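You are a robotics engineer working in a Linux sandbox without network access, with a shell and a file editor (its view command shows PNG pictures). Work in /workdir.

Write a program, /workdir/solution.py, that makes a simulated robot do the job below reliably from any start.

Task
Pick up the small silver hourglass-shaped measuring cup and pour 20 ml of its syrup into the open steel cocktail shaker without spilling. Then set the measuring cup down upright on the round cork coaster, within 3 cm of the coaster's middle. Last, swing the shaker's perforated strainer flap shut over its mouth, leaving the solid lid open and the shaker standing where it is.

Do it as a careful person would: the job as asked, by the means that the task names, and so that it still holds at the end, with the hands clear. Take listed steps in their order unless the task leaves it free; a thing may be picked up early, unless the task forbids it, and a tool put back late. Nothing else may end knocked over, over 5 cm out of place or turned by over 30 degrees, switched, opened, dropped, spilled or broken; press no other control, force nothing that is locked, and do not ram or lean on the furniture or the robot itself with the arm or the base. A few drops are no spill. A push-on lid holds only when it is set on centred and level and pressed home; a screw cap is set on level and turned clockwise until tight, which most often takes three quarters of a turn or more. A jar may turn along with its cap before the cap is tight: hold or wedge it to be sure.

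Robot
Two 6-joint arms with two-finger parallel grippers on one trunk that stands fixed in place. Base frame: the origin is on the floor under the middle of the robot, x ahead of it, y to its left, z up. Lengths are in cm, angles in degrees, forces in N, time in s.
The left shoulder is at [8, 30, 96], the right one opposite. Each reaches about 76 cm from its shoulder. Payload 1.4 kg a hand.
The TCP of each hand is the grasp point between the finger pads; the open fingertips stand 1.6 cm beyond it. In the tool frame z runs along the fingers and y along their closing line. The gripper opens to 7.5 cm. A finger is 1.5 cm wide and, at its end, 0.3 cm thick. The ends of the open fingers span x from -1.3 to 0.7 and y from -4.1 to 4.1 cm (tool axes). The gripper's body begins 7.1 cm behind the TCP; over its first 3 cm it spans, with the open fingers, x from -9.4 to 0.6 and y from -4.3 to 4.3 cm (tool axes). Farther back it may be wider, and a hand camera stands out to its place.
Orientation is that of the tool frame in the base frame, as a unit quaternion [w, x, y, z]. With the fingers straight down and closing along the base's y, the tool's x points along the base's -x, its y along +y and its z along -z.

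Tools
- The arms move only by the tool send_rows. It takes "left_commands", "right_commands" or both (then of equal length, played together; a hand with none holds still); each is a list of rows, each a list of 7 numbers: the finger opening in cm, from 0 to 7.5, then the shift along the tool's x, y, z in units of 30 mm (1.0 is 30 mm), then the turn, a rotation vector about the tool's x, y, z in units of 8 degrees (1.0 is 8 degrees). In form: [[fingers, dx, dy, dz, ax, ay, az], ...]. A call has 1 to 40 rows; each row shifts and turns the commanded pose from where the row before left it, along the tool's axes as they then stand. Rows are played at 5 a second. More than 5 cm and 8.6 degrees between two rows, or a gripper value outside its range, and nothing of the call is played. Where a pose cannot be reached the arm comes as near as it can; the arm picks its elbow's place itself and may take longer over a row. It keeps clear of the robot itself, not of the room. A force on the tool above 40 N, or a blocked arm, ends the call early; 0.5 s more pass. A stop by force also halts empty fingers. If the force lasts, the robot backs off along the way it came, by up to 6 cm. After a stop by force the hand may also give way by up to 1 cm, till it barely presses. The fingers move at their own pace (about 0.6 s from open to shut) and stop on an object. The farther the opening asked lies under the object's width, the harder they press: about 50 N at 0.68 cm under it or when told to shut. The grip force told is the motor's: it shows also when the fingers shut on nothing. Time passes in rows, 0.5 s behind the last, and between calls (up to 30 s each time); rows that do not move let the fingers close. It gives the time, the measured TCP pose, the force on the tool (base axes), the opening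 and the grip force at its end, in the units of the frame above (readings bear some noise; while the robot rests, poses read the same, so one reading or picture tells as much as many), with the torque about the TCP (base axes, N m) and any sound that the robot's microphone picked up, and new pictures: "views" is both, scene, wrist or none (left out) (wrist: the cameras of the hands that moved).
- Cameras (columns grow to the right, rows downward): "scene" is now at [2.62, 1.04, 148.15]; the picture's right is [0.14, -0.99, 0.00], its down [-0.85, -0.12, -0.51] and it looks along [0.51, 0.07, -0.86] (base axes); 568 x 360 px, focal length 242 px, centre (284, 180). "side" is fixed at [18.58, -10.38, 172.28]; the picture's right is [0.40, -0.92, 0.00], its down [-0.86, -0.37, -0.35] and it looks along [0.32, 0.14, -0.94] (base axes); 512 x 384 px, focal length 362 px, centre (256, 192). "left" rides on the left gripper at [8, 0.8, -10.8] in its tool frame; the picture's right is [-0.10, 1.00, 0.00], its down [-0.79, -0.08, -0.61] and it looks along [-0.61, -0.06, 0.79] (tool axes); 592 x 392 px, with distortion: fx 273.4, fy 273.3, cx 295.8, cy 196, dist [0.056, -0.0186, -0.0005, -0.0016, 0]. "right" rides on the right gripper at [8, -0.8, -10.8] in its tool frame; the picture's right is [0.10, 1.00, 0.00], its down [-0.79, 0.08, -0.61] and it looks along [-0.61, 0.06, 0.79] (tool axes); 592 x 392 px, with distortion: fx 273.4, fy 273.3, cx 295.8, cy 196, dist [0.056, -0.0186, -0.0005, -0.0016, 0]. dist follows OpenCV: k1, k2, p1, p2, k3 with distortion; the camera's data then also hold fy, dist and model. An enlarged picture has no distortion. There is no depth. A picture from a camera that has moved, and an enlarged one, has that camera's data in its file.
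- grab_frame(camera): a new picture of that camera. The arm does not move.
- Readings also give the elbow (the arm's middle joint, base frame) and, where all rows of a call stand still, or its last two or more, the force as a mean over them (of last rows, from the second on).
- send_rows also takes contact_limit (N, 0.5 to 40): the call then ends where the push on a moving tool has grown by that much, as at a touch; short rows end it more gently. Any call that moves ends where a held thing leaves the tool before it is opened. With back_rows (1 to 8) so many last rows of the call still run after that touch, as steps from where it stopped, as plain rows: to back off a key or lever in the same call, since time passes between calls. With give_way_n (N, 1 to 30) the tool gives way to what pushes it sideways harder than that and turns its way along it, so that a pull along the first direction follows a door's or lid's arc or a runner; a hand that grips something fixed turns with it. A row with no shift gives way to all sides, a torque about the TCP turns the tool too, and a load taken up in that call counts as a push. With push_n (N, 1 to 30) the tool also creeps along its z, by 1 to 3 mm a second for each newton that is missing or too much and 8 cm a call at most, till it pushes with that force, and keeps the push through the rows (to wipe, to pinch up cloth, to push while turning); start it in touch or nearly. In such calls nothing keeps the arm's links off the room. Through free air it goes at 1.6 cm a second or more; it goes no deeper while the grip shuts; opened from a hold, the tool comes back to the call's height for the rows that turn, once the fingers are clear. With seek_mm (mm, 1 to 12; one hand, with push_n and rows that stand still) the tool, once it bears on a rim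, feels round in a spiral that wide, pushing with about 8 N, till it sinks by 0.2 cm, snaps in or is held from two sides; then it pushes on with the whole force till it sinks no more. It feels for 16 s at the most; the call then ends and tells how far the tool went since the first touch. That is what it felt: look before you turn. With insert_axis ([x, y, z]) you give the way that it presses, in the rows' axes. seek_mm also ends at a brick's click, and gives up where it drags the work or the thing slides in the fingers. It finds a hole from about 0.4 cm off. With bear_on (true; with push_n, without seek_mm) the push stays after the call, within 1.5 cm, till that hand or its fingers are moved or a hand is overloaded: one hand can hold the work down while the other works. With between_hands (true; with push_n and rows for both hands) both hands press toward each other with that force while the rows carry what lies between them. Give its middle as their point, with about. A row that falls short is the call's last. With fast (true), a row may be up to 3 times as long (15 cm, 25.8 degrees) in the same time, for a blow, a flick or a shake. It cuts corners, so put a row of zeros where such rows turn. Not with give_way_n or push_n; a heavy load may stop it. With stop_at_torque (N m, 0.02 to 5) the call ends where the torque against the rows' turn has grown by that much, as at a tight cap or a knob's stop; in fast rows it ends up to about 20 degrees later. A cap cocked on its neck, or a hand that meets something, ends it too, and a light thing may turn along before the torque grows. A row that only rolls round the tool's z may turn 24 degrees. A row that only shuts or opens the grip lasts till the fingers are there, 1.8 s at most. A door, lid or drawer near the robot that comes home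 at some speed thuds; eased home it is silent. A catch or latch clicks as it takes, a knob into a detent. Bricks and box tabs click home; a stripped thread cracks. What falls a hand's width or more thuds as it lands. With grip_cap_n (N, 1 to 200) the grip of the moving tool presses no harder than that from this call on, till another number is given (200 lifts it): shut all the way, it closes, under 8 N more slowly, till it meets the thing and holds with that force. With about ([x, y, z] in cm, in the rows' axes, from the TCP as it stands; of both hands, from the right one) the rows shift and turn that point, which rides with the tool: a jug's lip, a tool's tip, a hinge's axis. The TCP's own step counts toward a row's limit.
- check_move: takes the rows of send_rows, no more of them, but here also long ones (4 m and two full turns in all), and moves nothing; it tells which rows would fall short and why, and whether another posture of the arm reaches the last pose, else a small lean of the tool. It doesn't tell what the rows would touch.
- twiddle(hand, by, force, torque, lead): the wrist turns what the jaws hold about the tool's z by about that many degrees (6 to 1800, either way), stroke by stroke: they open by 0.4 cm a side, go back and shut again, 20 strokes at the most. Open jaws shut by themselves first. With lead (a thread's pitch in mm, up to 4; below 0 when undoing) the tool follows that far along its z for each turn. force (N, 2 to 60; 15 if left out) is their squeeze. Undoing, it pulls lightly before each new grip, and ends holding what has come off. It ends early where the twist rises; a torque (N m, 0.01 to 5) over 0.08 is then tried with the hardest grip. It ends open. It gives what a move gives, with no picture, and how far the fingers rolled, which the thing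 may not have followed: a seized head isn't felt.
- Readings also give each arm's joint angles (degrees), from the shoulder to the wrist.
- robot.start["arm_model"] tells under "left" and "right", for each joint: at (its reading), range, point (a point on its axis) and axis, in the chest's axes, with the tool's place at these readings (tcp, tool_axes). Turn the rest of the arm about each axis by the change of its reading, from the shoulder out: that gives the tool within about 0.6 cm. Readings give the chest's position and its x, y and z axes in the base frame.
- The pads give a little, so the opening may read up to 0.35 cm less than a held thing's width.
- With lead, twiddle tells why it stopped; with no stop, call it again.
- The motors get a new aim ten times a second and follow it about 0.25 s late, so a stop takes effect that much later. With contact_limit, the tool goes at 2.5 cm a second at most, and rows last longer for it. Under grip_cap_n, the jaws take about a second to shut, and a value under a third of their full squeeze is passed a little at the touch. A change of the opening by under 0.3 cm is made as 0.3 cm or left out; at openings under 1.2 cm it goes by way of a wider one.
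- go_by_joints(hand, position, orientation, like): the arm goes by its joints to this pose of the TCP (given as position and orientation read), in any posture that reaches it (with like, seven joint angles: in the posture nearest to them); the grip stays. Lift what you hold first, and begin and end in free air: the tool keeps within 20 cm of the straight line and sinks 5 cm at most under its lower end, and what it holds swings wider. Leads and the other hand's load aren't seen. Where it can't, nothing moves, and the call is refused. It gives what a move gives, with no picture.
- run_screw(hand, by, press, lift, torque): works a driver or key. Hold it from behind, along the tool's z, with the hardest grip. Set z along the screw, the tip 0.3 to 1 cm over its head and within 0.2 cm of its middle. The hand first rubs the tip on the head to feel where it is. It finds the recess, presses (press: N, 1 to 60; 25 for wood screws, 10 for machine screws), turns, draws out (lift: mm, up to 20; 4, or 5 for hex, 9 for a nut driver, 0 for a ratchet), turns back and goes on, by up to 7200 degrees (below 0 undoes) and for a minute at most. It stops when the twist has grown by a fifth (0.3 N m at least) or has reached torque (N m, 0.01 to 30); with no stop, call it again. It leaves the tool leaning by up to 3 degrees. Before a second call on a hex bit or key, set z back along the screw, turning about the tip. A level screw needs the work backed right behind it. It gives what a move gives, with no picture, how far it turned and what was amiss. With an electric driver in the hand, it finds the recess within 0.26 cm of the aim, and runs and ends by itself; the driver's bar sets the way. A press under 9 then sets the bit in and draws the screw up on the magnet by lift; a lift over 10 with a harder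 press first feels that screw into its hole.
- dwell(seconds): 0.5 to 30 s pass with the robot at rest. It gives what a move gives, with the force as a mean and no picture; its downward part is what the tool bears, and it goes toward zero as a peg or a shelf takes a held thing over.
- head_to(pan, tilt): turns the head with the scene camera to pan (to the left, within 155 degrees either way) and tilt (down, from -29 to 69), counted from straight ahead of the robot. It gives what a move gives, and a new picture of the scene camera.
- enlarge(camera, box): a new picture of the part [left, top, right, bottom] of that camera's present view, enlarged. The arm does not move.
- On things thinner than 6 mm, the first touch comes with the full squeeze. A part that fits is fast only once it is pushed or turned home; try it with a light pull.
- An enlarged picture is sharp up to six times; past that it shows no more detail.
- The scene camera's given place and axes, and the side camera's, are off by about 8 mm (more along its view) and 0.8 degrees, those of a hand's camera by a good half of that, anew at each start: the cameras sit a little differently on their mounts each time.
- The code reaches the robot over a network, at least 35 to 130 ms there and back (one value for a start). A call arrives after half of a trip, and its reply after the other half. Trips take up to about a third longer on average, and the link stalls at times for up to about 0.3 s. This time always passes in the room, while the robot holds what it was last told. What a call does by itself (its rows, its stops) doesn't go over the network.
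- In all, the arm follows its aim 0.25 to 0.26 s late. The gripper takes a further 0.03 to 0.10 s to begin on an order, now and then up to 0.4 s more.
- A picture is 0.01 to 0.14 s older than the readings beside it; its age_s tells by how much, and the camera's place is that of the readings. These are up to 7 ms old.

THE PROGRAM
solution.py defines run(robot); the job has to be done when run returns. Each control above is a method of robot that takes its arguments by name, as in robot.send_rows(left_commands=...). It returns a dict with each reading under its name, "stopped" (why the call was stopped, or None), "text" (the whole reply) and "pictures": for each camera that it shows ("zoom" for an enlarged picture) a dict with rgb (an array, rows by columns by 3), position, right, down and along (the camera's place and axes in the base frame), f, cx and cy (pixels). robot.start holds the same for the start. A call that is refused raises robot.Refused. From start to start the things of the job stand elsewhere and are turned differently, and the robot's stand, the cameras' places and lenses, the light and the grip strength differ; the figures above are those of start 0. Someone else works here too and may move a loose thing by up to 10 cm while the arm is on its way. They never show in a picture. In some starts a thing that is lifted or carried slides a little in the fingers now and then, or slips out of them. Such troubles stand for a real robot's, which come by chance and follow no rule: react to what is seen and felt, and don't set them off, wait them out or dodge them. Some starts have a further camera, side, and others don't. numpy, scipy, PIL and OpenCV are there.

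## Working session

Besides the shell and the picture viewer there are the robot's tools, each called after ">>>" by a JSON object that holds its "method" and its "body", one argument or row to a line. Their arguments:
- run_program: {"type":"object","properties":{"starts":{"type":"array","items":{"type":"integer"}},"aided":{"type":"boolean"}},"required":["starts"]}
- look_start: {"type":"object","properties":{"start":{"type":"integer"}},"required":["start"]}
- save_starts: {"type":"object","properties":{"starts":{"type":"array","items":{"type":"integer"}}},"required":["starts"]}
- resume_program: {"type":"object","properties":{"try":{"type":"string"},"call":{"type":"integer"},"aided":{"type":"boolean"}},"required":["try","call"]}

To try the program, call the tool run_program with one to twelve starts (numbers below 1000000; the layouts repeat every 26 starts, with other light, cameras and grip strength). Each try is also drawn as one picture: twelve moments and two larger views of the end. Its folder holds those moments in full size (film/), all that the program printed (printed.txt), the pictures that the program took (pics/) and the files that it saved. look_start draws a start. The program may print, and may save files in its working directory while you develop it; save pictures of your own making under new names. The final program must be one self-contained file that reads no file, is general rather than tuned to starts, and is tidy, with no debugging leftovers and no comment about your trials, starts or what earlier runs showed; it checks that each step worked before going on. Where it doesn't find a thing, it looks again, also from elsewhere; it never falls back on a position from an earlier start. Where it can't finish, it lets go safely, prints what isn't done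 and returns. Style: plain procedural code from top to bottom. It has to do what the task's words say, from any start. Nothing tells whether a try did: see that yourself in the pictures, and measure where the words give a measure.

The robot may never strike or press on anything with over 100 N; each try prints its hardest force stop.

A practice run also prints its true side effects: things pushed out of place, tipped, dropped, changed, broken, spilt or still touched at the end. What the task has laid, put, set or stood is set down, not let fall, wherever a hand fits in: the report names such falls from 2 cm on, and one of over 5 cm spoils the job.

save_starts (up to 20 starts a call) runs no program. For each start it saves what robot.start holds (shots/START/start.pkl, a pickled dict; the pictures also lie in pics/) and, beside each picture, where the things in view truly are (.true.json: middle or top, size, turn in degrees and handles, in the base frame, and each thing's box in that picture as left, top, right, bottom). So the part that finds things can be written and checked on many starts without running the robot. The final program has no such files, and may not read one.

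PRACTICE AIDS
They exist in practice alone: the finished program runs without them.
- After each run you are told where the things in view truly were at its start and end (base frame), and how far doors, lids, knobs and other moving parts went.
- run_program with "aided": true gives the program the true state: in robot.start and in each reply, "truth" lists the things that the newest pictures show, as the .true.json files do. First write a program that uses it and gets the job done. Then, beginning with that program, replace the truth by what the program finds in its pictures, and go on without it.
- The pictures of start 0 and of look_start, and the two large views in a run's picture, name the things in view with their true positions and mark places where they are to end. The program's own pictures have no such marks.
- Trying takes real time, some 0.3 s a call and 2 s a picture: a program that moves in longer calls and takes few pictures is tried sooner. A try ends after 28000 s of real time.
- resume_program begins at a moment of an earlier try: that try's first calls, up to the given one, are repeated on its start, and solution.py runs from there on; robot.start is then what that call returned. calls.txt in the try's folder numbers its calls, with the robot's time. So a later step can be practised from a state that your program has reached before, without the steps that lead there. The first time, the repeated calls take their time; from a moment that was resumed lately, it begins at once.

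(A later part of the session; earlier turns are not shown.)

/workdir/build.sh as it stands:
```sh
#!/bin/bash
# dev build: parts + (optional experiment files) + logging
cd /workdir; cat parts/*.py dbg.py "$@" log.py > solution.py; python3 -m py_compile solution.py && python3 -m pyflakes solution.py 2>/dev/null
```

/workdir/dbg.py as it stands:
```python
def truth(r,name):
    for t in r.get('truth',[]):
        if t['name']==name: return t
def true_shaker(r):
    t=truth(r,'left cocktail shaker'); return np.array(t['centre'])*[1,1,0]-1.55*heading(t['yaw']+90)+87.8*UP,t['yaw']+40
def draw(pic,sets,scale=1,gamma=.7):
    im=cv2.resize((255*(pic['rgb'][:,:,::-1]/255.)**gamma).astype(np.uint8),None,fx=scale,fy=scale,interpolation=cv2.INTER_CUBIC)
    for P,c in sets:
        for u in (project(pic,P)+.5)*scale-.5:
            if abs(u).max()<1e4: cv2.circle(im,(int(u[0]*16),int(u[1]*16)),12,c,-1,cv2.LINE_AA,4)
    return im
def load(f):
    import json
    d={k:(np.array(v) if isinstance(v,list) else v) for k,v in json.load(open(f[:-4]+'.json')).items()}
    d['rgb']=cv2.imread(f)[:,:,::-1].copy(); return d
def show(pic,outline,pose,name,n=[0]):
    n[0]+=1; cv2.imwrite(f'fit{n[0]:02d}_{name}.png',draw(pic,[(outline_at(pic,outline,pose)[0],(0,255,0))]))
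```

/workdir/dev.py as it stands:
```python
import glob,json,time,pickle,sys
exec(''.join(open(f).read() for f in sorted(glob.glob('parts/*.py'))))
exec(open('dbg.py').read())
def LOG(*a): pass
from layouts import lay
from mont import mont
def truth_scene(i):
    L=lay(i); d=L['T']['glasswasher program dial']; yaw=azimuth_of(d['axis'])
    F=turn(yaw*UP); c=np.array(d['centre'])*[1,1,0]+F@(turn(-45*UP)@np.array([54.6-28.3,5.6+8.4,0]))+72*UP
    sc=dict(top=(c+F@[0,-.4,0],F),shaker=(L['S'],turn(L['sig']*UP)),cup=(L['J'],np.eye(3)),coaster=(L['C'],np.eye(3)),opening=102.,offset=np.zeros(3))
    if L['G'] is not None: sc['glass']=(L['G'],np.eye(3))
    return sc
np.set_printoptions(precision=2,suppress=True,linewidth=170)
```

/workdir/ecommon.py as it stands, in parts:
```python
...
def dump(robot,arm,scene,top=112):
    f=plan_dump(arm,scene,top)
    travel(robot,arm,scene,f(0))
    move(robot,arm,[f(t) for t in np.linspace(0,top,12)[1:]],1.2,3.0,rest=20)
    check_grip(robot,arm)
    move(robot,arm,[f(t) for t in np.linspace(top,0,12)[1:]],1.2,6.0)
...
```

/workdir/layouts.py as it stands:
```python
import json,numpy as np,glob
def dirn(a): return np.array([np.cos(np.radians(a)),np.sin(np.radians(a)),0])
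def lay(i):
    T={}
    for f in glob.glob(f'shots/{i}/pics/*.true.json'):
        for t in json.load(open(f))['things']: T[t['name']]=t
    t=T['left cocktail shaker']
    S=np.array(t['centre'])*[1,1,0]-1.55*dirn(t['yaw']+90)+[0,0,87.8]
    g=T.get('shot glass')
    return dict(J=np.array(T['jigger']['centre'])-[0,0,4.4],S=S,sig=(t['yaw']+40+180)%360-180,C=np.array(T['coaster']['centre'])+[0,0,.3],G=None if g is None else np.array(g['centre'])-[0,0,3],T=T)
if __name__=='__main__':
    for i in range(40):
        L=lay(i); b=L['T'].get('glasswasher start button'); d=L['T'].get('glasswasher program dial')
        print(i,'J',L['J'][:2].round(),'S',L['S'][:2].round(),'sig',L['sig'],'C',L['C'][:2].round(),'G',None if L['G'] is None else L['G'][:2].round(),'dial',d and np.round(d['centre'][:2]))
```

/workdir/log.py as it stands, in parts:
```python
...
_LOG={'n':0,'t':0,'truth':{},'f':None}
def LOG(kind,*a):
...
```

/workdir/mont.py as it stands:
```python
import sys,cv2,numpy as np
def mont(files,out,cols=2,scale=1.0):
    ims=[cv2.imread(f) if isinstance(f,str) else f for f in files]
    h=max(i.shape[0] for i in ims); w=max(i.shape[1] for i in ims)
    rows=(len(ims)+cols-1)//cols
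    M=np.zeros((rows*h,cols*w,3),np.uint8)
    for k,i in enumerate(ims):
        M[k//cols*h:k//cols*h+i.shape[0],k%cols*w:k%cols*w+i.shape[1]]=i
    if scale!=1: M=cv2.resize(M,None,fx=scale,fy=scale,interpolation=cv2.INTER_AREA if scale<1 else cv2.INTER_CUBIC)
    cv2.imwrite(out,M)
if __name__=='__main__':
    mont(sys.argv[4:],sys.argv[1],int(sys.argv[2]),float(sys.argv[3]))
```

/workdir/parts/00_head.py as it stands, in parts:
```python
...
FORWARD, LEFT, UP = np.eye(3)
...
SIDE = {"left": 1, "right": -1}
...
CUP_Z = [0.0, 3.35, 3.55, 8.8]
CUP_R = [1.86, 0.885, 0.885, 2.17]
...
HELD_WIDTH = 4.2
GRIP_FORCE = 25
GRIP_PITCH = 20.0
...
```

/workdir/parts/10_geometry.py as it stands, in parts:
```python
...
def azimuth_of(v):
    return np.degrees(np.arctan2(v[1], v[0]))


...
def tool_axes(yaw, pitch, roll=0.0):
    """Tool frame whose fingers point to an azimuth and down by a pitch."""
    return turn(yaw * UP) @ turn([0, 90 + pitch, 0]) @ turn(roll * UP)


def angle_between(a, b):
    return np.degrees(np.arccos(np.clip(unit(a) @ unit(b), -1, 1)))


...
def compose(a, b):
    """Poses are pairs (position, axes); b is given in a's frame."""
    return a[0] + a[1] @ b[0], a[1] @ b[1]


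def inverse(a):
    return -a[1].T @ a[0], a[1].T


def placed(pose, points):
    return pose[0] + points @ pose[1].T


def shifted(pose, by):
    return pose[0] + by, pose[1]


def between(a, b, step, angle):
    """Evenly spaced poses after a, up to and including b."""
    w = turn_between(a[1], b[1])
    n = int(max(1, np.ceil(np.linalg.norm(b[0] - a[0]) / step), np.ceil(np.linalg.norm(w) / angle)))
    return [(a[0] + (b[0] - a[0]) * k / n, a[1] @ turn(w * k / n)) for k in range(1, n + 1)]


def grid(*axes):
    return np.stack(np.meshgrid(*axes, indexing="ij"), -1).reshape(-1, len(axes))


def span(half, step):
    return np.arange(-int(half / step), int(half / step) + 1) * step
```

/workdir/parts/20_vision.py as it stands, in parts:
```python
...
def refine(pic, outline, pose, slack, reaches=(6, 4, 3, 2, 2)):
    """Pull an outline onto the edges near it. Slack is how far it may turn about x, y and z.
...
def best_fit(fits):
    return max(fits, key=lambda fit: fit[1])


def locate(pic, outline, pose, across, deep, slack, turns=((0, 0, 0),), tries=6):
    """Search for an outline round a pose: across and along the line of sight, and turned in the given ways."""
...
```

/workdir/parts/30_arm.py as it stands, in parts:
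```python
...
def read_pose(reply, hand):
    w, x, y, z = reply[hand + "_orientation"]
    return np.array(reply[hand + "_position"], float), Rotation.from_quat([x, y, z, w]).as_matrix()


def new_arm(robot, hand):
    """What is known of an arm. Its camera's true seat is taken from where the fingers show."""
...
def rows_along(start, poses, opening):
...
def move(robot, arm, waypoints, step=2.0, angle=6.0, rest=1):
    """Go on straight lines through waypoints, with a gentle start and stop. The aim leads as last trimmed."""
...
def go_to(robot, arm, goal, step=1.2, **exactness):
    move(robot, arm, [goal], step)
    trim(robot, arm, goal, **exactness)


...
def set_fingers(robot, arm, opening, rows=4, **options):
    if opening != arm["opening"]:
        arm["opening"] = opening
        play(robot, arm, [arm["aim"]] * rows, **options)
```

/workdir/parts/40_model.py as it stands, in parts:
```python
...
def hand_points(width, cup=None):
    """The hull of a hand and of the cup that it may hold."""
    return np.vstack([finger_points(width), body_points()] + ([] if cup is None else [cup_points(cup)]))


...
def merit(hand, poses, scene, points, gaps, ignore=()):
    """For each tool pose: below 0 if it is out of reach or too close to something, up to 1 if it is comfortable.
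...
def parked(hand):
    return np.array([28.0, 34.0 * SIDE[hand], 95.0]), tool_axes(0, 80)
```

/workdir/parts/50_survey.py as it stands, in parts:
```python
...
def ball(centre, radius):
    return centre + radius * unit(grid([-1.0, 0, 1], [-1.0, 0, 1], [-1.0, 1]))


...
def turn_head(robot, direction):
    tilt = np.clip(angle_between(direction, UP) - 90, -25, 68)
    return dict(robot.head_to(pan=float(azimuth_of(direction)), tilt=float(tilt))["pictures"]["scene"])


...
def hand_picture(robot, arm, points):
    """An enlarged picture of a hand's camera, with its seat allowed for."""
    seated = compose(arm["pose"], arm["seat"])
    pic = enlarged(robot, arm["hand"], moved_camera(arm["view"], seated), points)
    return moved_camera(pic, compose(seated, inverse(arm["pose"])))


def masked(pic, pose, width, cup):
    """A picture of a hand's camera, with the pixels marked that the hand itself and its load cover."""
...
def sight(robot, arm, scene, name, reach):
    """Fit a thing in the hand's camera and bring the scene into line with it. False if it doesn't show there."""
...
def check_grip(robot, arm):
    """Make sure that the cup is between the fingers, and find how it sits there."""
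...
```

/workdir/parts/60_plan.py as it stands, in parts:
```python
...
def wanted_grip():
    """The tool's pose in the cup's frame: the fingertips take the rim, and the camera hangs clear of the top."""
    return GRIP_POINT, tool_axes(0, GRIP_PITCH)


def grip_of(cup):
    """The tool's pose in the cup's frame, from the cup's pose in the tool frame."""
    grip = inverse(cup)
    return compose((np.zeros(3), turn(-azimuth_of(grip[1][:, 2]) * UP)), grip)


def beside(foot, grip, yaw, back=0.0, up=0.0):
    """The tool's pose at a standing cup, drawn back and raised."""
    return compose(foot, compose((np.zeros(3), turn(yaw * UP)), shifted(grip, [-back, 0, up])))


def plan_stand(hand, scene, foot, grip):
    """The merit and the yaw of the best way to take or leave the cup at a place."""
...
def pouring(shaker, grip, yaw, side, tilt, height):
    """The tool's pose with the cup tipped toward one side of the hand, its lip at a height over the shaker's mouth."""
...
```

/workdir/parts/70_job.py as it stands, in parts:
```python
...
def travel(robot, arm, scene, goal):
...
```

```bash
cd /workdir
cat > t23.py <<'E'
from dev import *
poly=np.array([(0.75,-6),(0.75,1.5),(-1.3,1.5),(-2,.2),(-5.2,-4.2),(-9,-6)])
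P=np.vstack([np.linspace(poly[i],poly[i+1],60) for i in range(5)])
for th in (22,25,28,31,34):
    t=np.radians(th); h=10.5*np.cos(t)-11.3*np.sin(t)+1.0
    f=P[:,1]*np.cos(t)-P[:,0]*np.sin(t); z=h-P[:,1]*np.sin(t)-P[:,0]*np.cos(t)
    print('pitch',th,'h',round(h,2))
    for f0 in (0.5,1,1.3,1.6,1.9,2.2,2.5):
        r=np.interp(z,CUP_Z,CUP_R,left=0,right=0); c=np.sqrt(np.maximum(r*r-(f-f0)**2,0)); k=c.argmax()
        print('   f0',f0,'width %.2f zc %.2f phi %.0f'%(2*c[k],z[k],np.degrees(np.arcsin((f0-f[k])/r[k]))),P[k])
E
python3 t23.py; ls v | tail -30; ls runs
```

```text
pitch 22 h 6.5
   f0 0.5 width 4.31 zc 8.75 phi -4 [-2.33 -0.25]
   f0 1 width 4.26 zc 8.75 phi 10 [-2.33 -0.25]
   f0 1.3 width 4.11 zc 8.75 phi 18 [-2.33 -0.25]
   f0 1.6 width 3.87 zc 8.52 phi 23 [-2.16 -0.02]
   f0 1.9 width 3.68 zc 7.80 phi 17 [-1.7   0.75]
   f0 2.2 width 3.50 zc 7.42 phi 17 [-1.47  1.19]
   f0 2.5 width 3.30 zc 7.15 phi 21 [-1.3  1.5]
pitch 25 h 5.74
   f0 0.5 width 4.30 zc 8.76 phi 5 [-2.87 -0.99]
   f0 1 width 4.10 zc 8.76 phi 19 [-2.87 -0.99]
   f0 1.3 width 3.84 zc 8.68 phi 26 [-2.81 -0.92]
   f0 1.6 width 3.55 zc 8.03 phi 27 [-2.38 -0.32]
   f0 1.9 width 3.30 zc 7.07 phi 19 [-1.76  0.64]
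   f0 2.2 width 3.09 zc 6.61 phi 19 [-1.49  1.15]
   f0 2.5 width 2.88 zc 6.28 phi 22 [-1.3  1.5]
pitch 28 h 4.97
   f0 0.5 width 4.25 zc 8.79 phi 12 [-3.41 -1.74]
   f0 1 width 3.91 zc 8.79 phi 26 [-3.41 -1.74]
   f0 1.3 width 3.58 zc 8.38 phi 30 [-3.14 -1.37]
   f0 1.6 width 3.23 zc 7.55 phi 30 [-2.6  -0.62]
   f0 1.9 width 2.91 zc 6.33 phi 22 [-1.82  0.53]
   f0 2.2 width 2.67 zc 5.81 phi 22 [-1.53  1.08]
   f0 2.5 width 2.43 zc 5.41 phi 25 [-1.3  1.5]
pitch 31 h 4.18
   f0 0.5 width 4.18 zc 8.76 phi 15 [-3.9  -2.41]
   f0 1 width 3.77 zc 8.76 phi 29 [-3.9  -2.41]
   f0 1.3 width 3.37 zc 8.34 phi 35 [-3.63 -2.04]
   f0 1.6 width 2.95 zc 7.32 phi 35 [-2.98 -1.14]
   f0 1.9 width 2.52 zc 6.22 phi 35 [-2.27 -0.17]
   f0 2.2 width 2.24 zc 4.97 phi 25 [-1.55  1.04]
   f0 2.5 width 1.96 zc 4.52 phi 29 [-1.3  1.5]
pitch 34 h 3.39
   f0 0.5 width 4.14 zc 8.75 phi 16 [-4.39 -3.08]
   f0 1 width 3.71 zc 8.75 phi 31 [-4.39 -3.08]
   f0 1.3 width 3.28 zc 8.75 phi 41 [-4.39 -3.08]
   f0 1.6 width 2.73 zc 7.53 phi 43 [-3.63 -2.04]
   f0 1.9 width 2.19 zc 5.97 phi 42 [-2.65 -0.69]
   f0 2.2 width 1.80 zc 4.09 phi 28 [-1.55  1.04]
   f0 2.5 width 1.46 zc 3.62 phi 36 [-1.3  1.5]
a.png
b.png
m.png
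m0.png
m1.png
m2.png
room_a.png
room_b.png
003_start22
003_start3
004_start0
004_start1
004_start11
004_start5
004_start7
004_start8
005_start4
006_start4
007_start4
008_start3
009_start3
010_start0
011_start10
011_start12
011_start13
011_start16
011_start17
011_start18
011_start2
011_start20
011_start24
011_start25
011_start6
011_start9
012_start3
013_start3
014_start0
014_start1
014_start1003
014_start2
014_start29
014_start4
014_start5
014_start500007
014_start55
015_start1
```

```bash
cd /workdir; cat t22.py; cat > t24.py <<'E'
from dev import *
import dev
def plan_pour2(hand, scene, grip, width):
    facing = azimuth_of(scene["shaker"][0] - [6, 30 * SIDE[hand], 0])
    options = grid(facing + span(130, 10), span(150,15))
    heights = np.arange(3.0, 16.1, 2.0)
    tilts=np.array([0,18,30,45,60,75.])
    poses = [pouring(scene["shaker"], grip, *option, tilt, 0) for tilt in tilts for option in options]
    poses = [shifted(pose, height * UP) for height in heights for pose in poses]
    rating = merit(hand, poses, scene, hand_points(width, inverse(grip)), (1.0, 3.0), ("cup",))
    rating = rating.reshape(len(heights), len(tilts), len(options))
    r=rating.max(0)[1:].min(0); k=r.argmax()
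    return r[k],options[k][0]-facing,options[k][1],heights[np.minimum(rating[:,:,k],r[k]).argmax(0)]
th=float(sys.argv[1])
grip=(np.array([0.2,0,{30:5.7,35:4.8,40:4.0,45:3.9,50:3.9}[int(th)]]),tool_axes(0,th,180))
for i in range(26):
    sc=truth_scene(i); out=[]
    for hand in SIDE:
        a=plan_stand(hand,sc,sc['cup'],grip); c=plan_stand(hand,sc,sc['coaster'],grip); p=plan_pour2(hand,sc,grip,2.8)
        out.append('%s pick %5.2f pour %5.2f (%4.0f %4.0f h%2.0f) coast %5.2f'%(hand[0],a[0],p[0],p[1],p[2],p[3][1:].max(),c[0]))
    print(i,' | '.join(out),flush=True)
E
time python3 t24.py 40
```

```text
from dev import *
class R: pass
r=R(); r.start=pickle.load(open('shots/0/start.pkl','rb'))
arms={h:new_arm(r,h) for h in SIDE}
for i in (0,1,8,11,13,16,20,24):
    sc=truth_scene(i); t=time.time(); hand=choose_hand(sc,False); arm=dict(arms[hand]); arm['pose']=parked(hand); out=[]
    def tr(goal):
        m,route=plan_route(arm,sc,goal); out.append(f'{m:.2f}/{len(route)}'); arm['pose']=goal
    try:
        G=wanted_grip(); m,yaw=plan_stand(hand,sc,sc['cup'],G); tr(beside(sc['cup'],G,yaw,9,5))
        arm['pose']=beside(sc.pop('cup'),G,yaw,0,5); arm['cup']=inverse(G); arm['width']=4.2
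        plan=plan_pour(hand,sc,G)[1]; target = placed(sc["shaker"], shaker_outline(np.array([0, 0, 50.0]))[0][::6])
        tr(plan_view(arm,sc,target,[20],tipped(arm,sc,plan,0))); tr(tipped(arm,sc,plan,0)); out.append(f'{plan_pour(hand,sc,G)[0]:.2f}')
        s=plan_show(arm,sc,np.array([2.4,.5,148])); tr(s); out.append(f'show{s[0].round()}{azimuth_of(s[1][:,2]):.0f}')
        yaw=plan_stand(hand,sc,sc['coaster'],G)[1]
        tr(plan_view(arm,sc,placed(sc["coaster"], coaster_outline(None)[0][::4]),np.array([30,40]),beside(sc['coaster'],G,yaw,5,5))); tr(beside(sc['coaster'],G,yaw,0,5))
        arm['cup']=None; arm['width']=7.5; sc['cup']=sc['coaster']; arm['pose']=beside(sc['coaster'],G,yaw,9,5); tr(parked(hand))
        plans={h:plan_push(h,sc) for h in SIDE}; h2=min(plans,key=lambda h:plans[h][0]); arm=dict(arms[h2],pose=parked(h2),width=0); c,ps,end=plans[h2]
        pitch = angle_between(ps[0][1][:, 2], UP) - 90; out.append(h2[0])
        tr(plan_view(arm,sc,target,pitch+np.array([0,10,20]),ps[0])); tr(plan_clearing(h2,sc,ps[0])); sc['opening']=end; arm['pose']=plan_clearing(h2,sc,ps[-1]); tr(parked(h2))
    except Trouble as e: out.append(str(e))
    print(i,hand[0],*out,round(time.time()-t))
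0 l pick  1.00 pour -0.23 ( -50  -45 h 9) coast -6.44 | r pick  1.00 pour -6.73 ( -30  -60 h 3) coast  0.39
1 l pick  1.00 pour -6.65 (  40   90 h 3) coast  0.44 | r pick  0.64 pour -6.73 (  30   60 h 3) coast  1.00
2 l pick  1.00 pour -6.03 ( -40  -45 h 3) coast  0.79 | r pick  1.00 pour -5.30 ( -50  -60 h 3) coast  0.91
3 l pick  0.71 pour -0.09 ( -60  -30 h13) coast -6.49 | r pick  1.00 pour -0.23 ( -50  -45 h 9) coast  0.21
4 l pick  1.00 pour -0.23 ( -50  -45 h 9) coast -5.46 | r pick  0.85 pour -6.22 ( -40  -75 h 3) coast  0.75
5 l pick -0.68 pour  1.00 (  60   30 h13) coast -5.49 | r pick  1.00 pour -0.16 (  50   45 h15) coast  0.62
6 l pick  1.00 pour -6.05 (  40   60 h 3) coast  1.00 | r pick -6.51 pour -0.21 ( -50  -45 h 9) coast -0.89
7 l pick  0.56 pour  0.89 (  70   45 h11) coast -5.71 | r pick  1.00 pour  0.01 (  50   30 h15) coast  0.15
8 l pick  1.00 pour -6.05 ( -40  -60 h 3) coast -5.97 | r pick  1.00 pour -6.73 ( -30  -60 h 3) coast  0.76
9 l pick  0.80 pour -0.06 ( -60  -90 h 9) coast -6.49 | r pick  1.00 pour -6.05 ( -40  -60 h 3) coast  0.06
10 l pick  0.83 pour  0.12 ( -60  -30 h11) coast  0.93 | r pick  0.83 pour -6.72 (  30   60 h 3) coast  1.00
11 l pick  0.90 pour -5.35 (  50   60 h 3) coast -6.89 | r pick  1.00 pour -6.72 ( -30  -60 h 3) coast -5.72
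12 l pick  0.36 pour -0.02 (  50   30 h15) coast -5.62 | r pick  0.89 pour -0.25 ( -50  -45 h 7) coast  1.00
13 l pick  0.94 pour -6.05 ( -40  -60 h 3) coast  1.00 | r pick  0.78 pour -6.34 (  40   90 h 3) coast  1.00
14 l pick  1.00 pour -0.24 (  50   45 h15) coast  0.23 | r pick  1.00 pour -6.04 ( -40  -60 h 3) coast  0.45
15 l pick  1.00 pour -0.21 ( -50  -45 h15) coast -6.82 | r pick  0.51 pour -6.72 ( -30  -60 h 3) coast -5.61
16 l pick  1.00 pour -6.56 (  40   90 h 3) coast -5.49 | r pick  1.00 pour -8.25 (  10   90 h 3) coast -6.06
17 l pick  0.96 pour  0.22 ( -60  -45 h11) coast -0.14 | r pick -5.52 pour -0.25 ( -50  -45 h 7) coast  1.00
18 l pick  1.00 pour  0.46 (  60   30 h15) coast -6.57 | r pick  0.48 pour  0.95 ( -60  -45 h15) coast -0.21
19 l pick  1.00 pour  0.69 (  60   60 h15) coast -6.54 | r pick  0.93 pour -5.93 ( -50 -105 h 3) coast  0.68
20 l pick  1.00 pour -6.04 ( -40  -60 h 3) coast  0.39 | r pick  0.45 pour -7.34 (  20   75 h 3) coast  0.77
21 l pick  0.58 pour  1.00 (  70   60 h13) coast -6.83 | r pick  0.52 pour  0.67 (  60   30 h13) coast  0.79
22 l pick  0.24 pour  0.70 (  60   45 h11) coast -5.91 | r pick -0.37 pour  0.67 (  60   30 h13) coast  0.14
23 l pick  0.84 pour -6.05 ( -40  -60 h 3) coast -0.19 | r pick  1.00 pour -7.33 ( -20  -75 h 3) coast  1.00
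24 l pick  1.00 pour -6.72 ( -30  -60 h 3) coast -6.72 | r pick  1.00 pour -6.05 ( -40  -60 h 3) coast  0.61
25 l pick  0.34 pour  0.75 ( -60  -45 h11) coast -6.27 | r pick -6.41 pour -6.04 ( -40  -60 h 3) coast -0.94
real	0m28.169s
user	0m27.178s
sys	0m0.649s
```

```bash
cd /workdir; python3 - <<'E'
from dev import *
pickle.dump([truth_scene(i) for i in range(26)],open('scenes.pkl','wb'))
E
cat >> ecommon.py <<'E'
def begin_truth(robot):
    import pickle
    arms = {hand: new_arm(robot, hand) for hand in SIDE}
    j=np.array(truth(robot.start,'jigger')['centre'])
    scene=min(pickle.load(open('/workdir/scenes.pkl','rb')),key=lambda s:np.linalg.norm((s['cup'][0]-j)[:2]))
    for hand, arm in arms.items(): move(robot, arm, [parked(hand)], step=3.0)
    scene['view']=turn_head(robot, scene['top'][0] * [0.8, 0.8, 1] - [2.5,0,148])
    return arms,scene
def state(robot,arm,tag):
    r=robot.grab_frame(camera=arm['hand']); j=truth(r,'jigger'); q=arm['pose']
    print(tag,'w',arm['width'],j and (((np.array(j['centre'])-q[0])@q[1]).round(2),j['centre'],j['tilt']))
E
cat > x3.py <<'E'
GRIP_POINT=np.array([-1.9,0,5.3]); GRIP_PITCH=27.; HELD_WIDTH=3.2; GRIP_FORCE=15
def run(robot):
    arms,scene=begin_truth(robot)
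    arm=arms['left']; grip=wanted_grip()
    rating, yaw = plan_stand(arm["hand"], scene, scene["cup"], grip)
    travel(robot, arm, scene, beside(scene["cup"], grip, yaw, 9, 5))
    sight(robot,arm,scene,'cup',4.0)
    for back, up, within in (4.5, 2.5, 0.4), (1.0, 0.7, 0.25):
        go_to(robot, arm, beside(scene["cup"], grip, yaw, back, up), within=within, angle=1.5)
        sight(robot, arm, scene, "cup", 1.5)
    go_to(robot, arm, beside(scene["cup"], grip, yaw), within=0.15, angle=1.5)
    state(robot,arm,'before')
    set_fingers(robot, arm, 0.0, 10, grip_cap_n=GRIP_FORCE)
    state(robot,arm,'shut')
    arm["cup"] = compose(inverse(arm["pose"]), scene["cup"]); print(grip_of(arm['cup'])[0])
    def g():
        try: check_grip(robot, arm); G=grip_of(arm['cup']); print('   grip',G[0].round(2),round(angle_between(G[1][:,2],UP)-90,1))
        except Trouble as t: print(t)
    g()
    move(robot, arm, [beside(scene["cup"], grip, yaw, 0, 2)], step=0.8,rest=10)
    state(robot,arm,'lifted'); g()
    w=arm['width']
    set_fingers(robot,arm,w+.35,4); state(robot,arm,'slack')
    set_fingers(robot,arm,0,8); state(robot,arm,'again'); g()
E
./build.sh ecommon.py x3.py
```

```text
(no output)
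```

>>> {"method": "run_program", "body": {
  "starts": [3,4],
  "aided": true
}}

```text
start 3: the program ran to its end; ended at 38 s after 25 calls; force stops 0; side effects: jigger is still touched; picture: runs/016_start3/film.png
truly, at the start (base frame, cm): jigger middle [36.1, -0.4, 76.4], turned -168.0 degrees; left cocktail shaker middle [58.5, 4.3, 79.9], turned -135.0 degrees; coaster middle [59.1, -15.3, 72.3], turned 88.0 degrees; left cocktail shaker strainer middle [56.9, 0.6, 92.5], turned to 102.0 degrees (shut 0.0, open 104.0); shot glass middle [51.9, 23.6, 75.0], turned 45.0 degrees; glasswasher start button middle [50.9, -22.6, 64.1], slid to -0.0 (shut 0.0, open 0.2); left cocktail shaker lid middle [63.1, 6.0, 91.9], turned to 102.1 degrees (shut 0.0, open 104.0); glasswasher program dial middle [31.9, -4.9, 64.7], turned to 0.0 degrees (shut 0.0, open 240.0)
truly, at the end (base frame, cm): jigger middle [35.8, -0.4, 76.6], turned -160.0 degrees; left cocktail shaker middle [58.5, 4.3, 79.9], turned -135.0 degrees; coaster middle [59.1, -15.3, 72.3], turned 88.0 degrees; left cocktail shaker strainer middle [56.9, 0.6, 92.5], turned to 102.0 degrees (shut 0.0, open 104.0); glasswasher program dial middle [31.9, -4.9, 64.7], turned to 0.0 degrees (shut 0.0, open 240.0); shot glass middle [51.9, 23.6, 75.0], turned 45.0 degrees; left cocktail shaker lid middle [63.1, 6.0, 91.9], turned to 102.1 degrees (shut 0.0, open 104.0); glasswasher start button middle [50.9, -22.6, 64.1], slid to -0.0 (shut 0.0, open 0.2); glasswasher door middle [41.5, -8.0, 40.2], turned to -0.0 degrees (shut 0.0, open 88.0)
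truly, parts that move: left cocktail shaker strainer turns from 0 (shut) to 104 (open) degrees: 102 at the start, 102 to 102 on the way, 102 at the end; glasswasher start button slides from 0 (shut) to 2 (open) mm: -0 at the start, -0 to -0 on the way, -0 at the end; left cocktail shaker lid turns from 0 (shut) to 104 (open) degrees: 102.1 at the start, 102.1 to 102.1 on the way, 102.1 at the end; glasswasher program dial turns from 0 (shut) to 240 (open) degrees: 0 at the start, 0 to 0 on the way, 0 at the end; glasswasher door turns from 0 (shut) to 88 (open) degrees: -0 at the start, -0 to -0 on the way, -0 at the end
before w 7.5 (array([0.77, 0.4 , 2.09]), [36.1, -0.4, 76.4], 0)
shut w 2.42 (array([0.66, 0.39, 2.4 ]), [36.3, -0.8, 76.4], 0)
[-1.73  0.24  5.29]
   grip [-2.09 -0.08  5.27] 26.0
lifted w 2.42 (array([0.64, 0.38, 2.43]), [35.8, -0.5, 77.3], 2)
   grip [-2.03 -0.1   5.28] 26.6
slack w 2.7 (array([1.41, 0.37, 2.69]), [35.8, -0.4, 76.5], 5)
again w 2.74 (array([1.31, 0.35, 2.66]), [35.8, -0.4, 76.6], 5)
   grip [-2.1  -0.15  5.87] 22.9
real 86 s

start 4: the program ran to its end; ended at 34 s after 22 calls; force stops 0; side effects: jigger is still touched; picture: runs/016_start4/film.png
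truly, at the start (base frame, cm): jigger middle [46.3, 3.0, 76.4], turned -164.0 degrees; left cocktail shaker middle [65.3, 7.3, 79.9], turned -169.0 degrees; coaster middle [56.1, -9.6, 72.3], turned -107.0 degrees; left cocktail shaker strainer middle [61.9, 5.1, 92.5], turned to 102.0 degrees (shut 0.0, open 104.0); shot glass middle [50.6, 27.6, 75.0], turned 45.0 degrees; glasswasher start button middle [47.4, -26.2, 64.1], slid to -0.0 (shut 0.0, open 0.2); glasswasher program dial middle [28.3, -8.4, 64.7], turned to 0.0 degrees (shut 0.0, open 240.0); left cocktail shaker lid middle [70.0, 6.0, 91.9], turned to 102.1 degrees (shut 0.0, open 104.0)
truly, at the end (base frame, cm): jigger middle [46.6, 1.7, 76.4], turned -133.0 degrees; left cocktail shaker middle [65.3, 7.3, 79.9], turned -169.0 degrees; coaster middle [56.1, -9.6, 72.3], turned -107.0 degrees; left cocktail shaker strainer middle [61.9, 5.1, 92.5], turned to 102.0 degrees (shut 0.0, open 104.0); shot glass middle [50.6, 27.6, 75.0], turned 45.0 degrees; glasswasher program dial middle [28.3, -8.4, 64.7], turned to 0.0 degrees (shut 0.0, open 240.0); left cocktail shaker lid middle [70.0, 6.0, 91.9], turned to 102.1 degrees (shut 0.0, open 104.0); glasswasher start button middle [47.4, -26.2, 64.1], slid to -0.0 (shut 0.0, open 0.2); glasswasher door middle [38.0, -11.5, 40.2], turned to -0.0 degrees (shut 0.0, open 88.0)
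truly, parts that move: left cocktail shaker strainer turns from 0 (shut) to 104 (open) degrees: 102 at the start, 102 to 102 on the way, 102 at the end; glasswasher start button slides from 0 (shut) to 2 (open) mm: -0 at the start, -0 to -0 on the way, -0 at the end; glasswasher program dial turns from 0 (shut) to 240 (open) degrees: 0 at the start, 0 to 0 on the way, 0 at the end; left cocktail shaker lid turns from 0 (shut) to 104 (open) degrees: 102.1 at the start, 102.1 to 102.1 on the way, 102.1 at the end; glasswasher door turns from 0 (shut) to 88 (open) degrees: -0 at the start, -0 to -0 on the way, -0 at the end
before w 7.52 (array([1.3 , 0.48, 2.02]), [46.3, 3.0, 76.4], 0)
shut w 0.0 (array([0.53, 0.19, 3.03]), [46.4, 1.8, 76.4], 0)
[-1.9  -0.06  5.19]
the cup isn't held by its rim
lifted w 0.0 (array([1.63, 0.2 , 3.81]), [46.4, 1.7, 76.4], 1)
the cup isn't held by its rim
slack w 0.4 (array([1.64, 0.26, 3.87]), [46.4, 1.7, 76.4], 1)
again w 0.0 (array([1.58, 0.42, 3.95]), [46.6, 1.7, 76.4], 0)
the cup isn't held by its rim
real 69 s
```

```bash
cd /workdir; cat > x3.py <<'E'
GRIP_FORCE=15
def run(robot):
    global GRIP_POINT,GRIP_PITCH,HELD_WIDTH
    arms,scene=begin_truth(robot)
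    GRIP_POINT=np.array([-1.5,0,5.3]); GRIP_PITCH=27.
    arm=arms['left']; grip=wanted_grip()
    rating, yaw = plan_stand(arm["hand"], scene, scene["cup"], grip)
    travel(robot, arm, scene, beside(scene["cup"], grip, yaw, 9, 5))
    sight(robot,arm,scene,'cup',4.0)
    go_to(robot, arm, beside(scene["cup"], grip, yaw, 4.5, 2.5), within=.4, angle=1.5)
    def g(tag):
        cup = compose(arm["pose"], arm["cup"])
        pic = masked(hand_picture(robot, arm, ball(placed(cup, 4.4 * UP), 5.5)), arm["pose"], arm["width"], None)
        fit,q=best_fit([refine(pic,cup_outline,cup,[4,4,4]),locate(pic, cup_outline, cup, 1.2, 2.0, [6, 6, 6],[a * arm["pose"][1][:, 1] for a in span(8, 8)])])
        LOG('grip',q,pic,cup_outline,fit)
        arm["cup"] = compose(inverse(arm["pose"]), fit); G=grip_of(arm['cup']); j=_LOG['truth']['jigger']
        print(tag,'w',arm['width'],G[0].round(2),round(angle_between(G[1][:,2],UP)-90,1),'q%.2f'%q,j['centre'],j['tilt'])
    for f0 in (0.8,1.1,1.4,1.7):
        GRIP_POINT=np.array([-f0,0,5.3]); grip=wanted_grip(); arm['cup']=None
        sight(robot, arm, scene, "cup", 1.5)
        go_to(robot, arm, beside(scene["cup"], grip, yaw), within=0.15, angle=1.5)
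        arm["cup"] = compose(inverse(arm["pose"]), scene["cup"])
        g('f0 %.1f'%f0)
        set_fingers(robot, arm, 0.0, 10, grip_cap_n=GRIP_FORCE); g('  shut')
        if arm['width']<1.5: break
        go_to(robot, arm, beside(scene["cup"], grip, yaw, 0, 1.8), step=0.8)
        g('  lift')
        w=arm['width']
        set_fingers(robot,arm,w+.31,4); g('  slack')
        set_fingers(robot,arm,0,8); g('  again')
        foot=compose(arm['pose'],arm['cup'])[0]
        move(robot,arm,[shifted(arm['pose'],(scene['cup'][0][2]-foot[2])*UP)],.5)
        set_fingers(robot,arm,7.5)
        go_to(robot, arm, beside(scene["cup"], grip, yaw,1,.7), within=0.4, angle=1.5)
E
./build.sh ecommon.py x3.py
```

```text
(no output)
```

>>> {"method": "run_program", "body": {
  "starts": [3,4],
  "aided": true
}}

```text
start 3: the program ran to its end; ended at 118 s after 81 calls; force stops 0; side effects: none; picture: runs/017_start3/film.png
truly, at the start (base frame, cm): jigger middle [36.1, -0.4, 76.4], turned -168.0 degrees; left cocktail shaker middle [58.5, 4.3, 79.9], turned -135.0 degrees; coaster middle [59.1, -15.3, 72.3], turned 88.0 degrees; left cocktail shaker strainer middle [56.9, 0.6, 92.5], turned to 102.0 degrees (shut 0.0, open 104.0); shot glass middle [51.9, 23.6, 75.0], turned 45.0 degrees; glasswasher start button middle [50.9, -22.6, 64.1], slid to -0.0 (shut 0.0, open 0.2); left cocktail shaker lid middle [63.1, 6.0, 91.9], turned to 102.1 degrees (shut 0.0, open 104.0); glasswasher program dial middle [31.9, -4.9, 64.7], turned to 0.0 degrees (shut 0.0, open 240.0)
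truly, at the end (base frame, cm): jigger middle [37.0, 1.0, 76.4], turned -155.0 degrees; left cocktail shaker middle [58.5, 4.3, 79.9], turned -135.0 degrees; coaster middle [59.1, -15.3, 72.3], turned 88.0 degrees; left cocktail shaker strainer middle [56.9, 0.6, 92.5], turned to 102.0 degrees (shut 0.0, open 104.0); glasswasher program dial middle [31.9, -4.9, 64.7], turned to 0.0 degrees (shut 0.0, open 240.0); shot glass middle [51.9, 23.6, 75.0], turned 45.0 degrees; left cocktail shaker lid middle [63.1, 6.0, 91.9], turned to 102.1 degrees (shut 0.0, open 104.0); glasswasher start button middle [50.9, -22.6, 64.1], slid to -0.0 (shut 0.0, open 0.2); glasswasher door middle [41.5, -8.0, 40.2], turned to -0.0 degrees (shut 0.0, open 88.0)
truly, parts that move: left cocktail shaker strainer turns from 0 (shut) to 104 (open) degrees: 102 at the start, 102 to 102 on the way, 102 at the end; glasswasher start button slides from 0 (shut) to 2 (open) mm: -0 at the start, -0 to -0 on the way, -0 at the end; left cocktail shaker lid turns from 0 (shut) to 104 (open) degrees: 102.1 at the start, 102.1 to 102.1 on the way, 102.1 at the end; glasswasher program dial turns from 0 (shut) to 240 (open) degrees: 0 at the start, 0 to 0 on the way, 0 at the end; glasswasher door turns from 0 (shut) to 88 (open) degrees: -0 at the start, -0 to -0 on the way, -0 at the end
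f0 0.8 w 7.5 [-0.63 -0.01  5.33] 26.1 q0.72 [36.1, -0.4, 76.4] 0
  shut w 3.94 [-0.44  0.06  5.31] 26.9 q0.72 [36.2, -0.4, 76.4] 1
  lift w 3.94 [-0.4   0.06  5.34] 27.8 q0.67 [35.9, -0.4, 78.3] 1
  slack w 4.26 [ 0.28 -0.14  6.82] 18.1 q0.31 [36.0, -0.4, 76.4] 1
  again w 4.19 [-0.48 -0.03  7.3 ] 26.9 q0.71 [36.1, -0.4, 76.5] 1
f0 1.1 w 7.49 [-1.25  0.06  5.38] 26.9 q0.69 [36.1, -0.4, 76.4] 0
  shut w 2.35 [-1.94 -0.13  4.96] 22.5 q0.59 [36.4, -1.1, 76.5] 3
  lift w 2.35 [-1.93 -0.12  5.04] 24.4 q0.58 [36.3, -1.1, 78.1] 4
  slack w 2.67 [-1.91 -0.08  5.52] 21.5 q0.62 [36.4, -0.9, 77.6] 8
  again w 2.59 [-1.91 -0.1   5.51] 21.2 q0.64 [36.3, -0.9, 77.6] 8
f0 1.4 w 7.5 [-1.43  0.22  5.41] 27.5 q0.63 [36.3, -0.2, 76.4] 0
  shut w 2.48 [-2.02 -0.07  5.4 ] 25.2 q0.66 [36.6, -0.9, 76.4] 2
  lift w 2.46 [-1.97 -0.1   5.45] 27.5 q0.66 [36.5, -0.7, 77.9] 2
  slack w 2.8 [-2.04 -0.1   5.74] 19.3 q0.62 [36.5, -0.6, 77.4] 10
  again w 2.74 [-2.05 -0.09  5.76] 19.5 q0.57 [36.5, -0.6, 77.5] 9
f0 1.7 w 7.5 [-1.79  0.18  5.42] 26.7 q0.69 [36.8, 0.1, 76.4] 0
  shut w 2.42 [-1.62  0.01  5.23] 27.7 q0.69 [37.2, -0.2, 76.5] 2
  lift w 2.42 [-1.97 -0.07  5.29] 26.3 q0.62 [36.9, 0.0, 77.9] 3
  slack w 2.74 [-2.02 -0.05  5.65] 19.0 q0.63 [37.0, 0.0, 77.4] 10
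  again w 2.69 [-2.01 -0.04  5.65] 18.7 q0.61 [37.0, 0.0, 77.4] 10
real 418 s

start 4: the program crashed; ended at 106 s after 73 calls; force stops 0; side effects: none; picture: runs/017_start4/film.png
truly, at the start (base frame, cm): jigger middle [46.3, 3.0, 76.4], turned -164.0 degrees; left cocktail shaker middle [65.3, 7.3, 79.9], turned -169.0 degrees; coaster middle [56.1, -9.6, 72.3], turned -107.0 degrees; left cocktail shaker strainer middle [61.9, 5.1, 92.5], turned to 102.0 degrees (shut 0.0, open 104.0); shot glass middle [50.6, 27.6, 75.0], turned 45.0 degrees; glasswasher start button middle [47.4, -26.2, 64.1], slid to -0.0 (shut 0.0, open 0.2); glasswasher program dial middle [28.3, -8.4, 64.7], turned to 0.0 degrees (shut 0.0, open 240.0); left cocktail shaker lid middle [70.0, 6.0, 91.9], turned to 102.1 degrees (shut 0.0, open 104.0)
truly, at the end (base frame, cm): jigger middle [46.2, 2.5, 76.4], turned -143.0 degrees; left cocktail shaker middle [65.3, 7.3, 79.9], turned -169.0 degrees; coaster middle [56.1, -9.6, 72.3], turned -107.0 degrees; left cocktail shaker strainer middle [61.9, 5.1, 92.5], turned to 102.0 degrees (shut 0.0, open 104.0); shot glass middle [50.6, 27.6, 75.0], turned 45.0 degrees; glasswasher program dial middle [28.3, -8.4, 64.7], turned to 0.0 degrees (shut 0.0, open 240.0); left cocktail shaker lid middle [70.0, 6.0, 91.9], turned to 102.1 degrees (shut 0.0, open 104.0); glasswasher start button middle [47.4, -26.2, 64.1], slid to -0.0 (shut 0.0, open 0.2); glasswasher door middle [38.0, -11.5, 40.2], turned to -0.0 degrees (shut 0.0, open 88.0)
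truly, parts that move: left cocktail shaker strainer turns from 0 (shut) to 104 (open) degrees: 102 at the start, 102 to 102 on the way, 102 at the end; glasswasher start button slides from 0 (shut) to 2 (open) mm: -0 at the start, -0 to -0 on the way, -0 at the end; glasswasher program dial turns from 0 (shut) to 240 (open) degrees: 0 at the start, 0 to 0 on the way, 0 at the end; left cocktail shaker lid turns from 0 (shut) to 104 (open) degrees: 102.1 at the start, 102.1 to 102.1 on the way, 102.1 at the end; glasswasher door turns from 0 (shut) to 88 (open) degrees: -0 at the start, -0 to -0 on the way, -0 at the end
f0 0.8 w 7.52 [-0.04  0.3   5.21] 30.1 q0.62 [46.3, 3.0, 76.4] 0
  shut w 4.0 [-0.03  0.15  5.13] 31.5 q0.65 [46.4, 3.1, 76.4] 1
  lift w 4.0 [0.02 0.18 5.11] 29.7 q0.69 [46.1, 3.1, 78.0] 2
  slack w 4.28 [0.62 0.12 6.63] 23.4 q0.33 [46.1, 3.1, 76.5] 2
  again w 4.12 [0.11 0.14 6.93] 30.2 q0.71 [46.2, 3.0, 76.6] 2
f0 1.1 w 7.52 [-1.22  0.06  5.23] 31.3 q0.66 [46.2, 2.8, 76.4] 0
  shut w 3.32 [-1.43  0.35  5.2 ] 31.1 q0.55 [46.3, 2.5, 76.5] 2
  lift w 3.32 [-1.38  0.36  5.2 ] 32.0 q0.55 [46.1, 2.5, 78.2] 2
  slack w 3.64 [-3.56  0.44  6.19] 26.9 q0.42 [46.2, 2.5, 76.6] 8
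  again w 3.24 [-2.25  0.04  6.55] 21.2 q0.67 [46.5, 2.4, 76.7] 9
f0 1.4 w 7.48 [-1.54  0.09  5.37] 31.2 q0.68 [46.3, 3.1, 76.4] 0
  shut w 3.36 [-1.35  0.39  5.24] 29.2 q0.58 [46.4, 3.0, 76.4] 1
  lift w 3.36 [-1.43  0.27  5.29] 28.0 q0.70 [46.0, 3.0, 78.0] 2
  slack w 3.68 [-1.83  0.28  6.45] 24.6 q0.58 [45.9, 3.0, 76.6] 7
  again w 3.56 [-1.58  0.22  6.59] 24.4 q0.64 [45.9, 3.0, 76.6] 7
f0 1.7 w 7.44 [-1.71  0.21  5.39] 30.0 q0.66 [45.6, 3.4, 76.4] 0
Traceback (most recent call last):
  File "solution.py", line 1474, in run
    t=_time.time(); _run(robot); print('real',round(_time.time()-t),'s')
                    ~~~~^^^^^^^
  File "solution.py", line 1434, in run
    set_fingers(robot, arm, 0.0, 10, grip_cap_n=GRIP_FORCE); g('  shut')
    ~~~~~~~~~~~^^^^^^^^^^^^^^^^^^^^^^^^^^^^^^^^^^^^^^^^^^^^
  File "solution.py", line 542, in set_fingers
    play(robot, arm, [arm["aim"]] * rows, **options)
    ~~~~^^^^^^^^^^^^^^^^^^^^^^^^^^^^^^^^^^^^^^^^^^^^
  File "solution.py", line 496, in play
    raise Trouble(f"the {hand} arm didn't get through: {reply['stopped'] or 'it fell short'}")
<run_path>.Trouble: the left arm didn't get through: stopped in row 9 (left hand): the held thing left the tool; the commanded pose is now the measured one
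```

```bash
cd /workdir; cat > x4.py <<'E'
GRIP_FORCE=20
def run(robot):
    arms,scene=begin_truth(robot)
    grip=(np.array([0.2,0,4.3]),tool_axes(0,40,180))
    hand=max(SIDE,key=lambda h:plan_stand(h,scene,scene['cup'],grip)[0]); arm=arms[hand]
    rating, yaw = plan_stand(arm["hand"], scene, scene["cup"], grip); print(hand,rating,yaw)
    travel(robot, arm, scene, beside(scene["cup"], grip, yaw, 9, 5))
    sight(robot,arm,scene,'cup',4.0)
    go_to(robot, arm, beside(scene["cup"], grip, yaw, 4.5, 2.5), within=.4, angle=1.5)
    sight(robot, arm, scene, "cup", 1.5)
    go_to(robot, arm, beside(scene["cup"], grip, yaw), within=0.2, angle=1.5)
    set_fingers(robot, arm, 0.0, 10, grip_cap_n=GRIP_FORCE); state(robot,arm,'shut')
    move(robot, arm, [beside(scene["cup"], grip, yaw, 0, 5)], step=0.8); state(robot,arm,'lift')
    for by in [4,0,8],[12,-8,14],[4,0,8],[0,0,3]:
        move(robot, arm, [shifted(beside(scene["cup"], grip, yaw),np.array(by))]); state(robot,arm,'carry')
E
./build.sh ecommon.py x4.py
```

```text
(no output)
```

>>> {"method": "run_program", "body": {
  "starts": [1],
  "aided": true
}}

```text
start 1: the program ran to its end; ended at 40 s after 21 calls; force stops 0; side effects: jigger is still touched; picture: runs/018_start1/film.png
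truly, at the start (base frame, cm): jigger middle [35.4, 13.3, 76.4], turned 33.0 degrees; left cocktail shaker middle [73.3, 1.4, 79.9], turned -121.0 degrees; coaster middle [51.7, -6.6, 72.3], turned 110.0 degrees; left cocktail shaker strainer middle [72.7, -2.6, 92.5], turned to 102.0 degrees (shut 0.0, open 104.0); shot glass middle [55.9, 22.3, 75.0], turned 45.0 degrees; glasswasher start button middle [47.4, -26.2, 64.1], slid to -0.0 (shut 0.0, open 0.2); glasswasher program dial middle [28.3, -8.4, 64.7], turned to 0.0 degrees (shut 0.0, open 240.0)
truly, at the end (base frame, cm): jigger middle [35.5, 13.3, 79.2], turned 33.0 degrees; left cocktail shaker middle [73.3, 1.4, 79.9], turned -121.0 degrees; coaster middle [51.7, -6.6, 72.3], turned 110.0 degrees; left cocktail shaker strainer middle [72.7, -2.6, 92.5], turned to 102.0 degrees (shut 0.0, open 104.0); shot glass middle [55.9, 22.3, 75.0], turned 45.0 degrees; glasswasher program dial middle [28.3, -8.4, 64.7], turned to 0.0 degrees (shut 0.0, open 240.0); glasswasher start button middle [47.4, -26.2, 64.1], slid to -0.0 (shut 0.0, open 0.2); left cocktail shaker lid middle [77.4, 4.1, 91.9], turned to 102.1 degrees (shut 0.0, open 104.0)
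truly, parts that move: left cocktail shaker strainer turns from 0 (shut) to 104 (open) degrees: 102 at the start, 102 to 102 on the way, 102 at the end; glasswasher start button slides from 0 (shut) to 2 (open) mm: -0 at the start, -0 to -0 on the way, -0 at the end; glasswasher program dial turns from 0 (shut) to 240 (open) degrees: 0 at the start, 0 to 0 on the way, 0 at the end; glasswasher door turns from 0 (shut) to 88 (open) degrees: -0 at the start, -0 to -0 on the way, -0 at the end; left cocktail shaker lid turns from 0 (shut) to 104 (open) degrees: 102.1 at the start, 102.1 to 102.1 on the way, 102.1 at the end; machine isolator switch turns from 0 (shut) to 90 (open) degrees: 90 at the start, 90 to 90 on the way, 90 at the end
left 1.0 -95
shut w 2.61 (array([-0.26,  0.81,  0.24]), [35.6, 13.3, 76.4], 0)
lift w 2.61 (array([-0.32,  0.87,  0.22]), [35.3, 13.3, 80.8], 1)
carry w 2.61 (array([-0.31,  0.94,  0.36]), [39.1, 13.1, 83.8], 1)
carry w 2.61 (array([-0.22,  0.77,  0.32]), [47.4, 5.3, 90.2], 1)
carry w 2.61 (array([-0.31,  0.87,  0.34]), [39.2, 13.1, 83.5], 1)
carry w 2.61 (array([-0.24,  0.77,  0.23]), [35.5, 13.3, 79.2], 1)
real 86 s
```

```bash
cd /workdir; cat runs/018_start1/calls.txt | tail -12; cat > x2.py <<'E'
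def run(robot):
    pose=read_pose(robot.start,'left'); aim=pose; out=[]
    for by in [-6,-8,9],[8,-8,12],[0,0,3]:
      for p in between(aim,shifted(pose,np.array(by)),1.5,9):
        r=robot.send_rows(left_commands=rows_along(aim,[p],0.0)); aim=p
        out.append((r['left_gripper_width'],r['left_finger_force']))
        if r['stopped']: print(r['stopped']); break
    print(*out)
E
./build.sh x2.py
```

```text
10 25.3 s send_rows
11 25.4 s grab_frame
12 28.0 s send_rows
13 28.1 s grab_frame
14 30.9 s send_rows
15 31.0 s grab_frame
16 34.2 s send_rows
17 34.3 s grab_frame
18 37.4 s send_rows
19 37.4 s grab_frame
20 39.9 s send_rows
21 39.9 s grab_frame
```

>>> {"method": "resume_program", "body": {
  "try": "018_start1",
  "call": 13,
  "aided": true
}}

```text
start 1: the program ran to its end; ended at 55 s after 29 calls; force stops 0; side effects: jigger is still touched; picture: runs/019_start1/film.png
truly, at the start (base frame, cm): jigger middle [35.4, 13.3, 76.4], turned 33.0 degrees; left cocktail shaker middle [73.3, 1.4, 79.9], turned -121.0 degrees; coaster middle [51.7, -6.6, 72.3], turned 110.0 degrees; left cocktail shaker strainer middle [72.7, -2.6, 92.5], turned to 102.0 degrees (shut 0.0, open 104.0); shot glass middle [55.9, 22.3, 75.0], turned 45.0 degrees; glasswasher start button middle [47.4, -26.2, 64.1], slid to -0.0 (shut 0.0, open 0.2); glasswasher program dial middle [28.3, -8.4, 64.7], turned to 0.0 degrees (shut 0.0, open 240.0)
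truly, at the end (base frame, cm): jigger middle [35.4, 13.2, 84.1], turned 31.0 degrees; left cocktail shaker middle [73.3, 1.4, 79.9], turned -121.0 degrees; coaster middle [51.7, -6.6, 72.3], turned 110.0 degrees; left cocktail shaker strainer middle [72.7, -2.6, 92.5], turned to 102.0 degrees (shut 0.0, open 104.0); shot glass middle [55.9, 22.3, 75.0], turned 45.0 degrees; glasswasher program dial middle [28.3, -8.4, 64.7], turned to 0.0 degrees (shut 0.0, open 240.0); glasswasher start button middle [47.4, -26.2, 64.1], slid to -0.0 (shut 0.0, open 0.2); left cocktail shaker lid middle [77.4, 4.1, 91.9], turned to 102.1 degrees (shut 0.0, open 104.0)
truly, parts that move: left cocktail shaker strainer turns from 0 (shut) to 104 (open) degrees: 102 at the start, 102 to 102 on the way, 102 at the end; glasswasher start button slides from 0 (shut) to 2 (open) mm: -0 at the start, -0 to -0 on the way, -0 at the end; glasswasher program dial turns from 0 (shut) to 240 (open) degrees: 0 at the start, 0 to 0 on the way, 0 at the end; glasswasher door turns from 0 (shut) to 88 (open) degrees: -0 at the start, -0 to -0 on the way, -0 at the end; left cocktail shaker lid turns from 0 (shut) to 104 (open) degrees: 102.1 at the start, 102.1 to 102.1 on the way, 102.1 at the end
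(2.61, 15.8) (2.61, 15.6) (2.61, 16.6) (2.61, 15.8) (2.61, 16.4) (2.61, 16.1) (2.61, 16.1) (2.61, 16.7) (2.61, 16.4) (2.61, 15.8) (2.61, 15.9) (2.61, 16.4) (2.61, 16.0) (2.61, 16.1) (2.61, 16.0) (2.61, 16.2) (2.61, 15.8) (2.61, 16.6) (2.61, 16.5) (2.61, 16.3) (2.61, 15.7) (2.61, 16.0) (2.61, 16.3) (2.61, 17.1) (2.55, 16.1) (2.55, 16.5) (2.55, 16.2) (2.55, 16.5) (2.55, 16.3)
real 66 s
```

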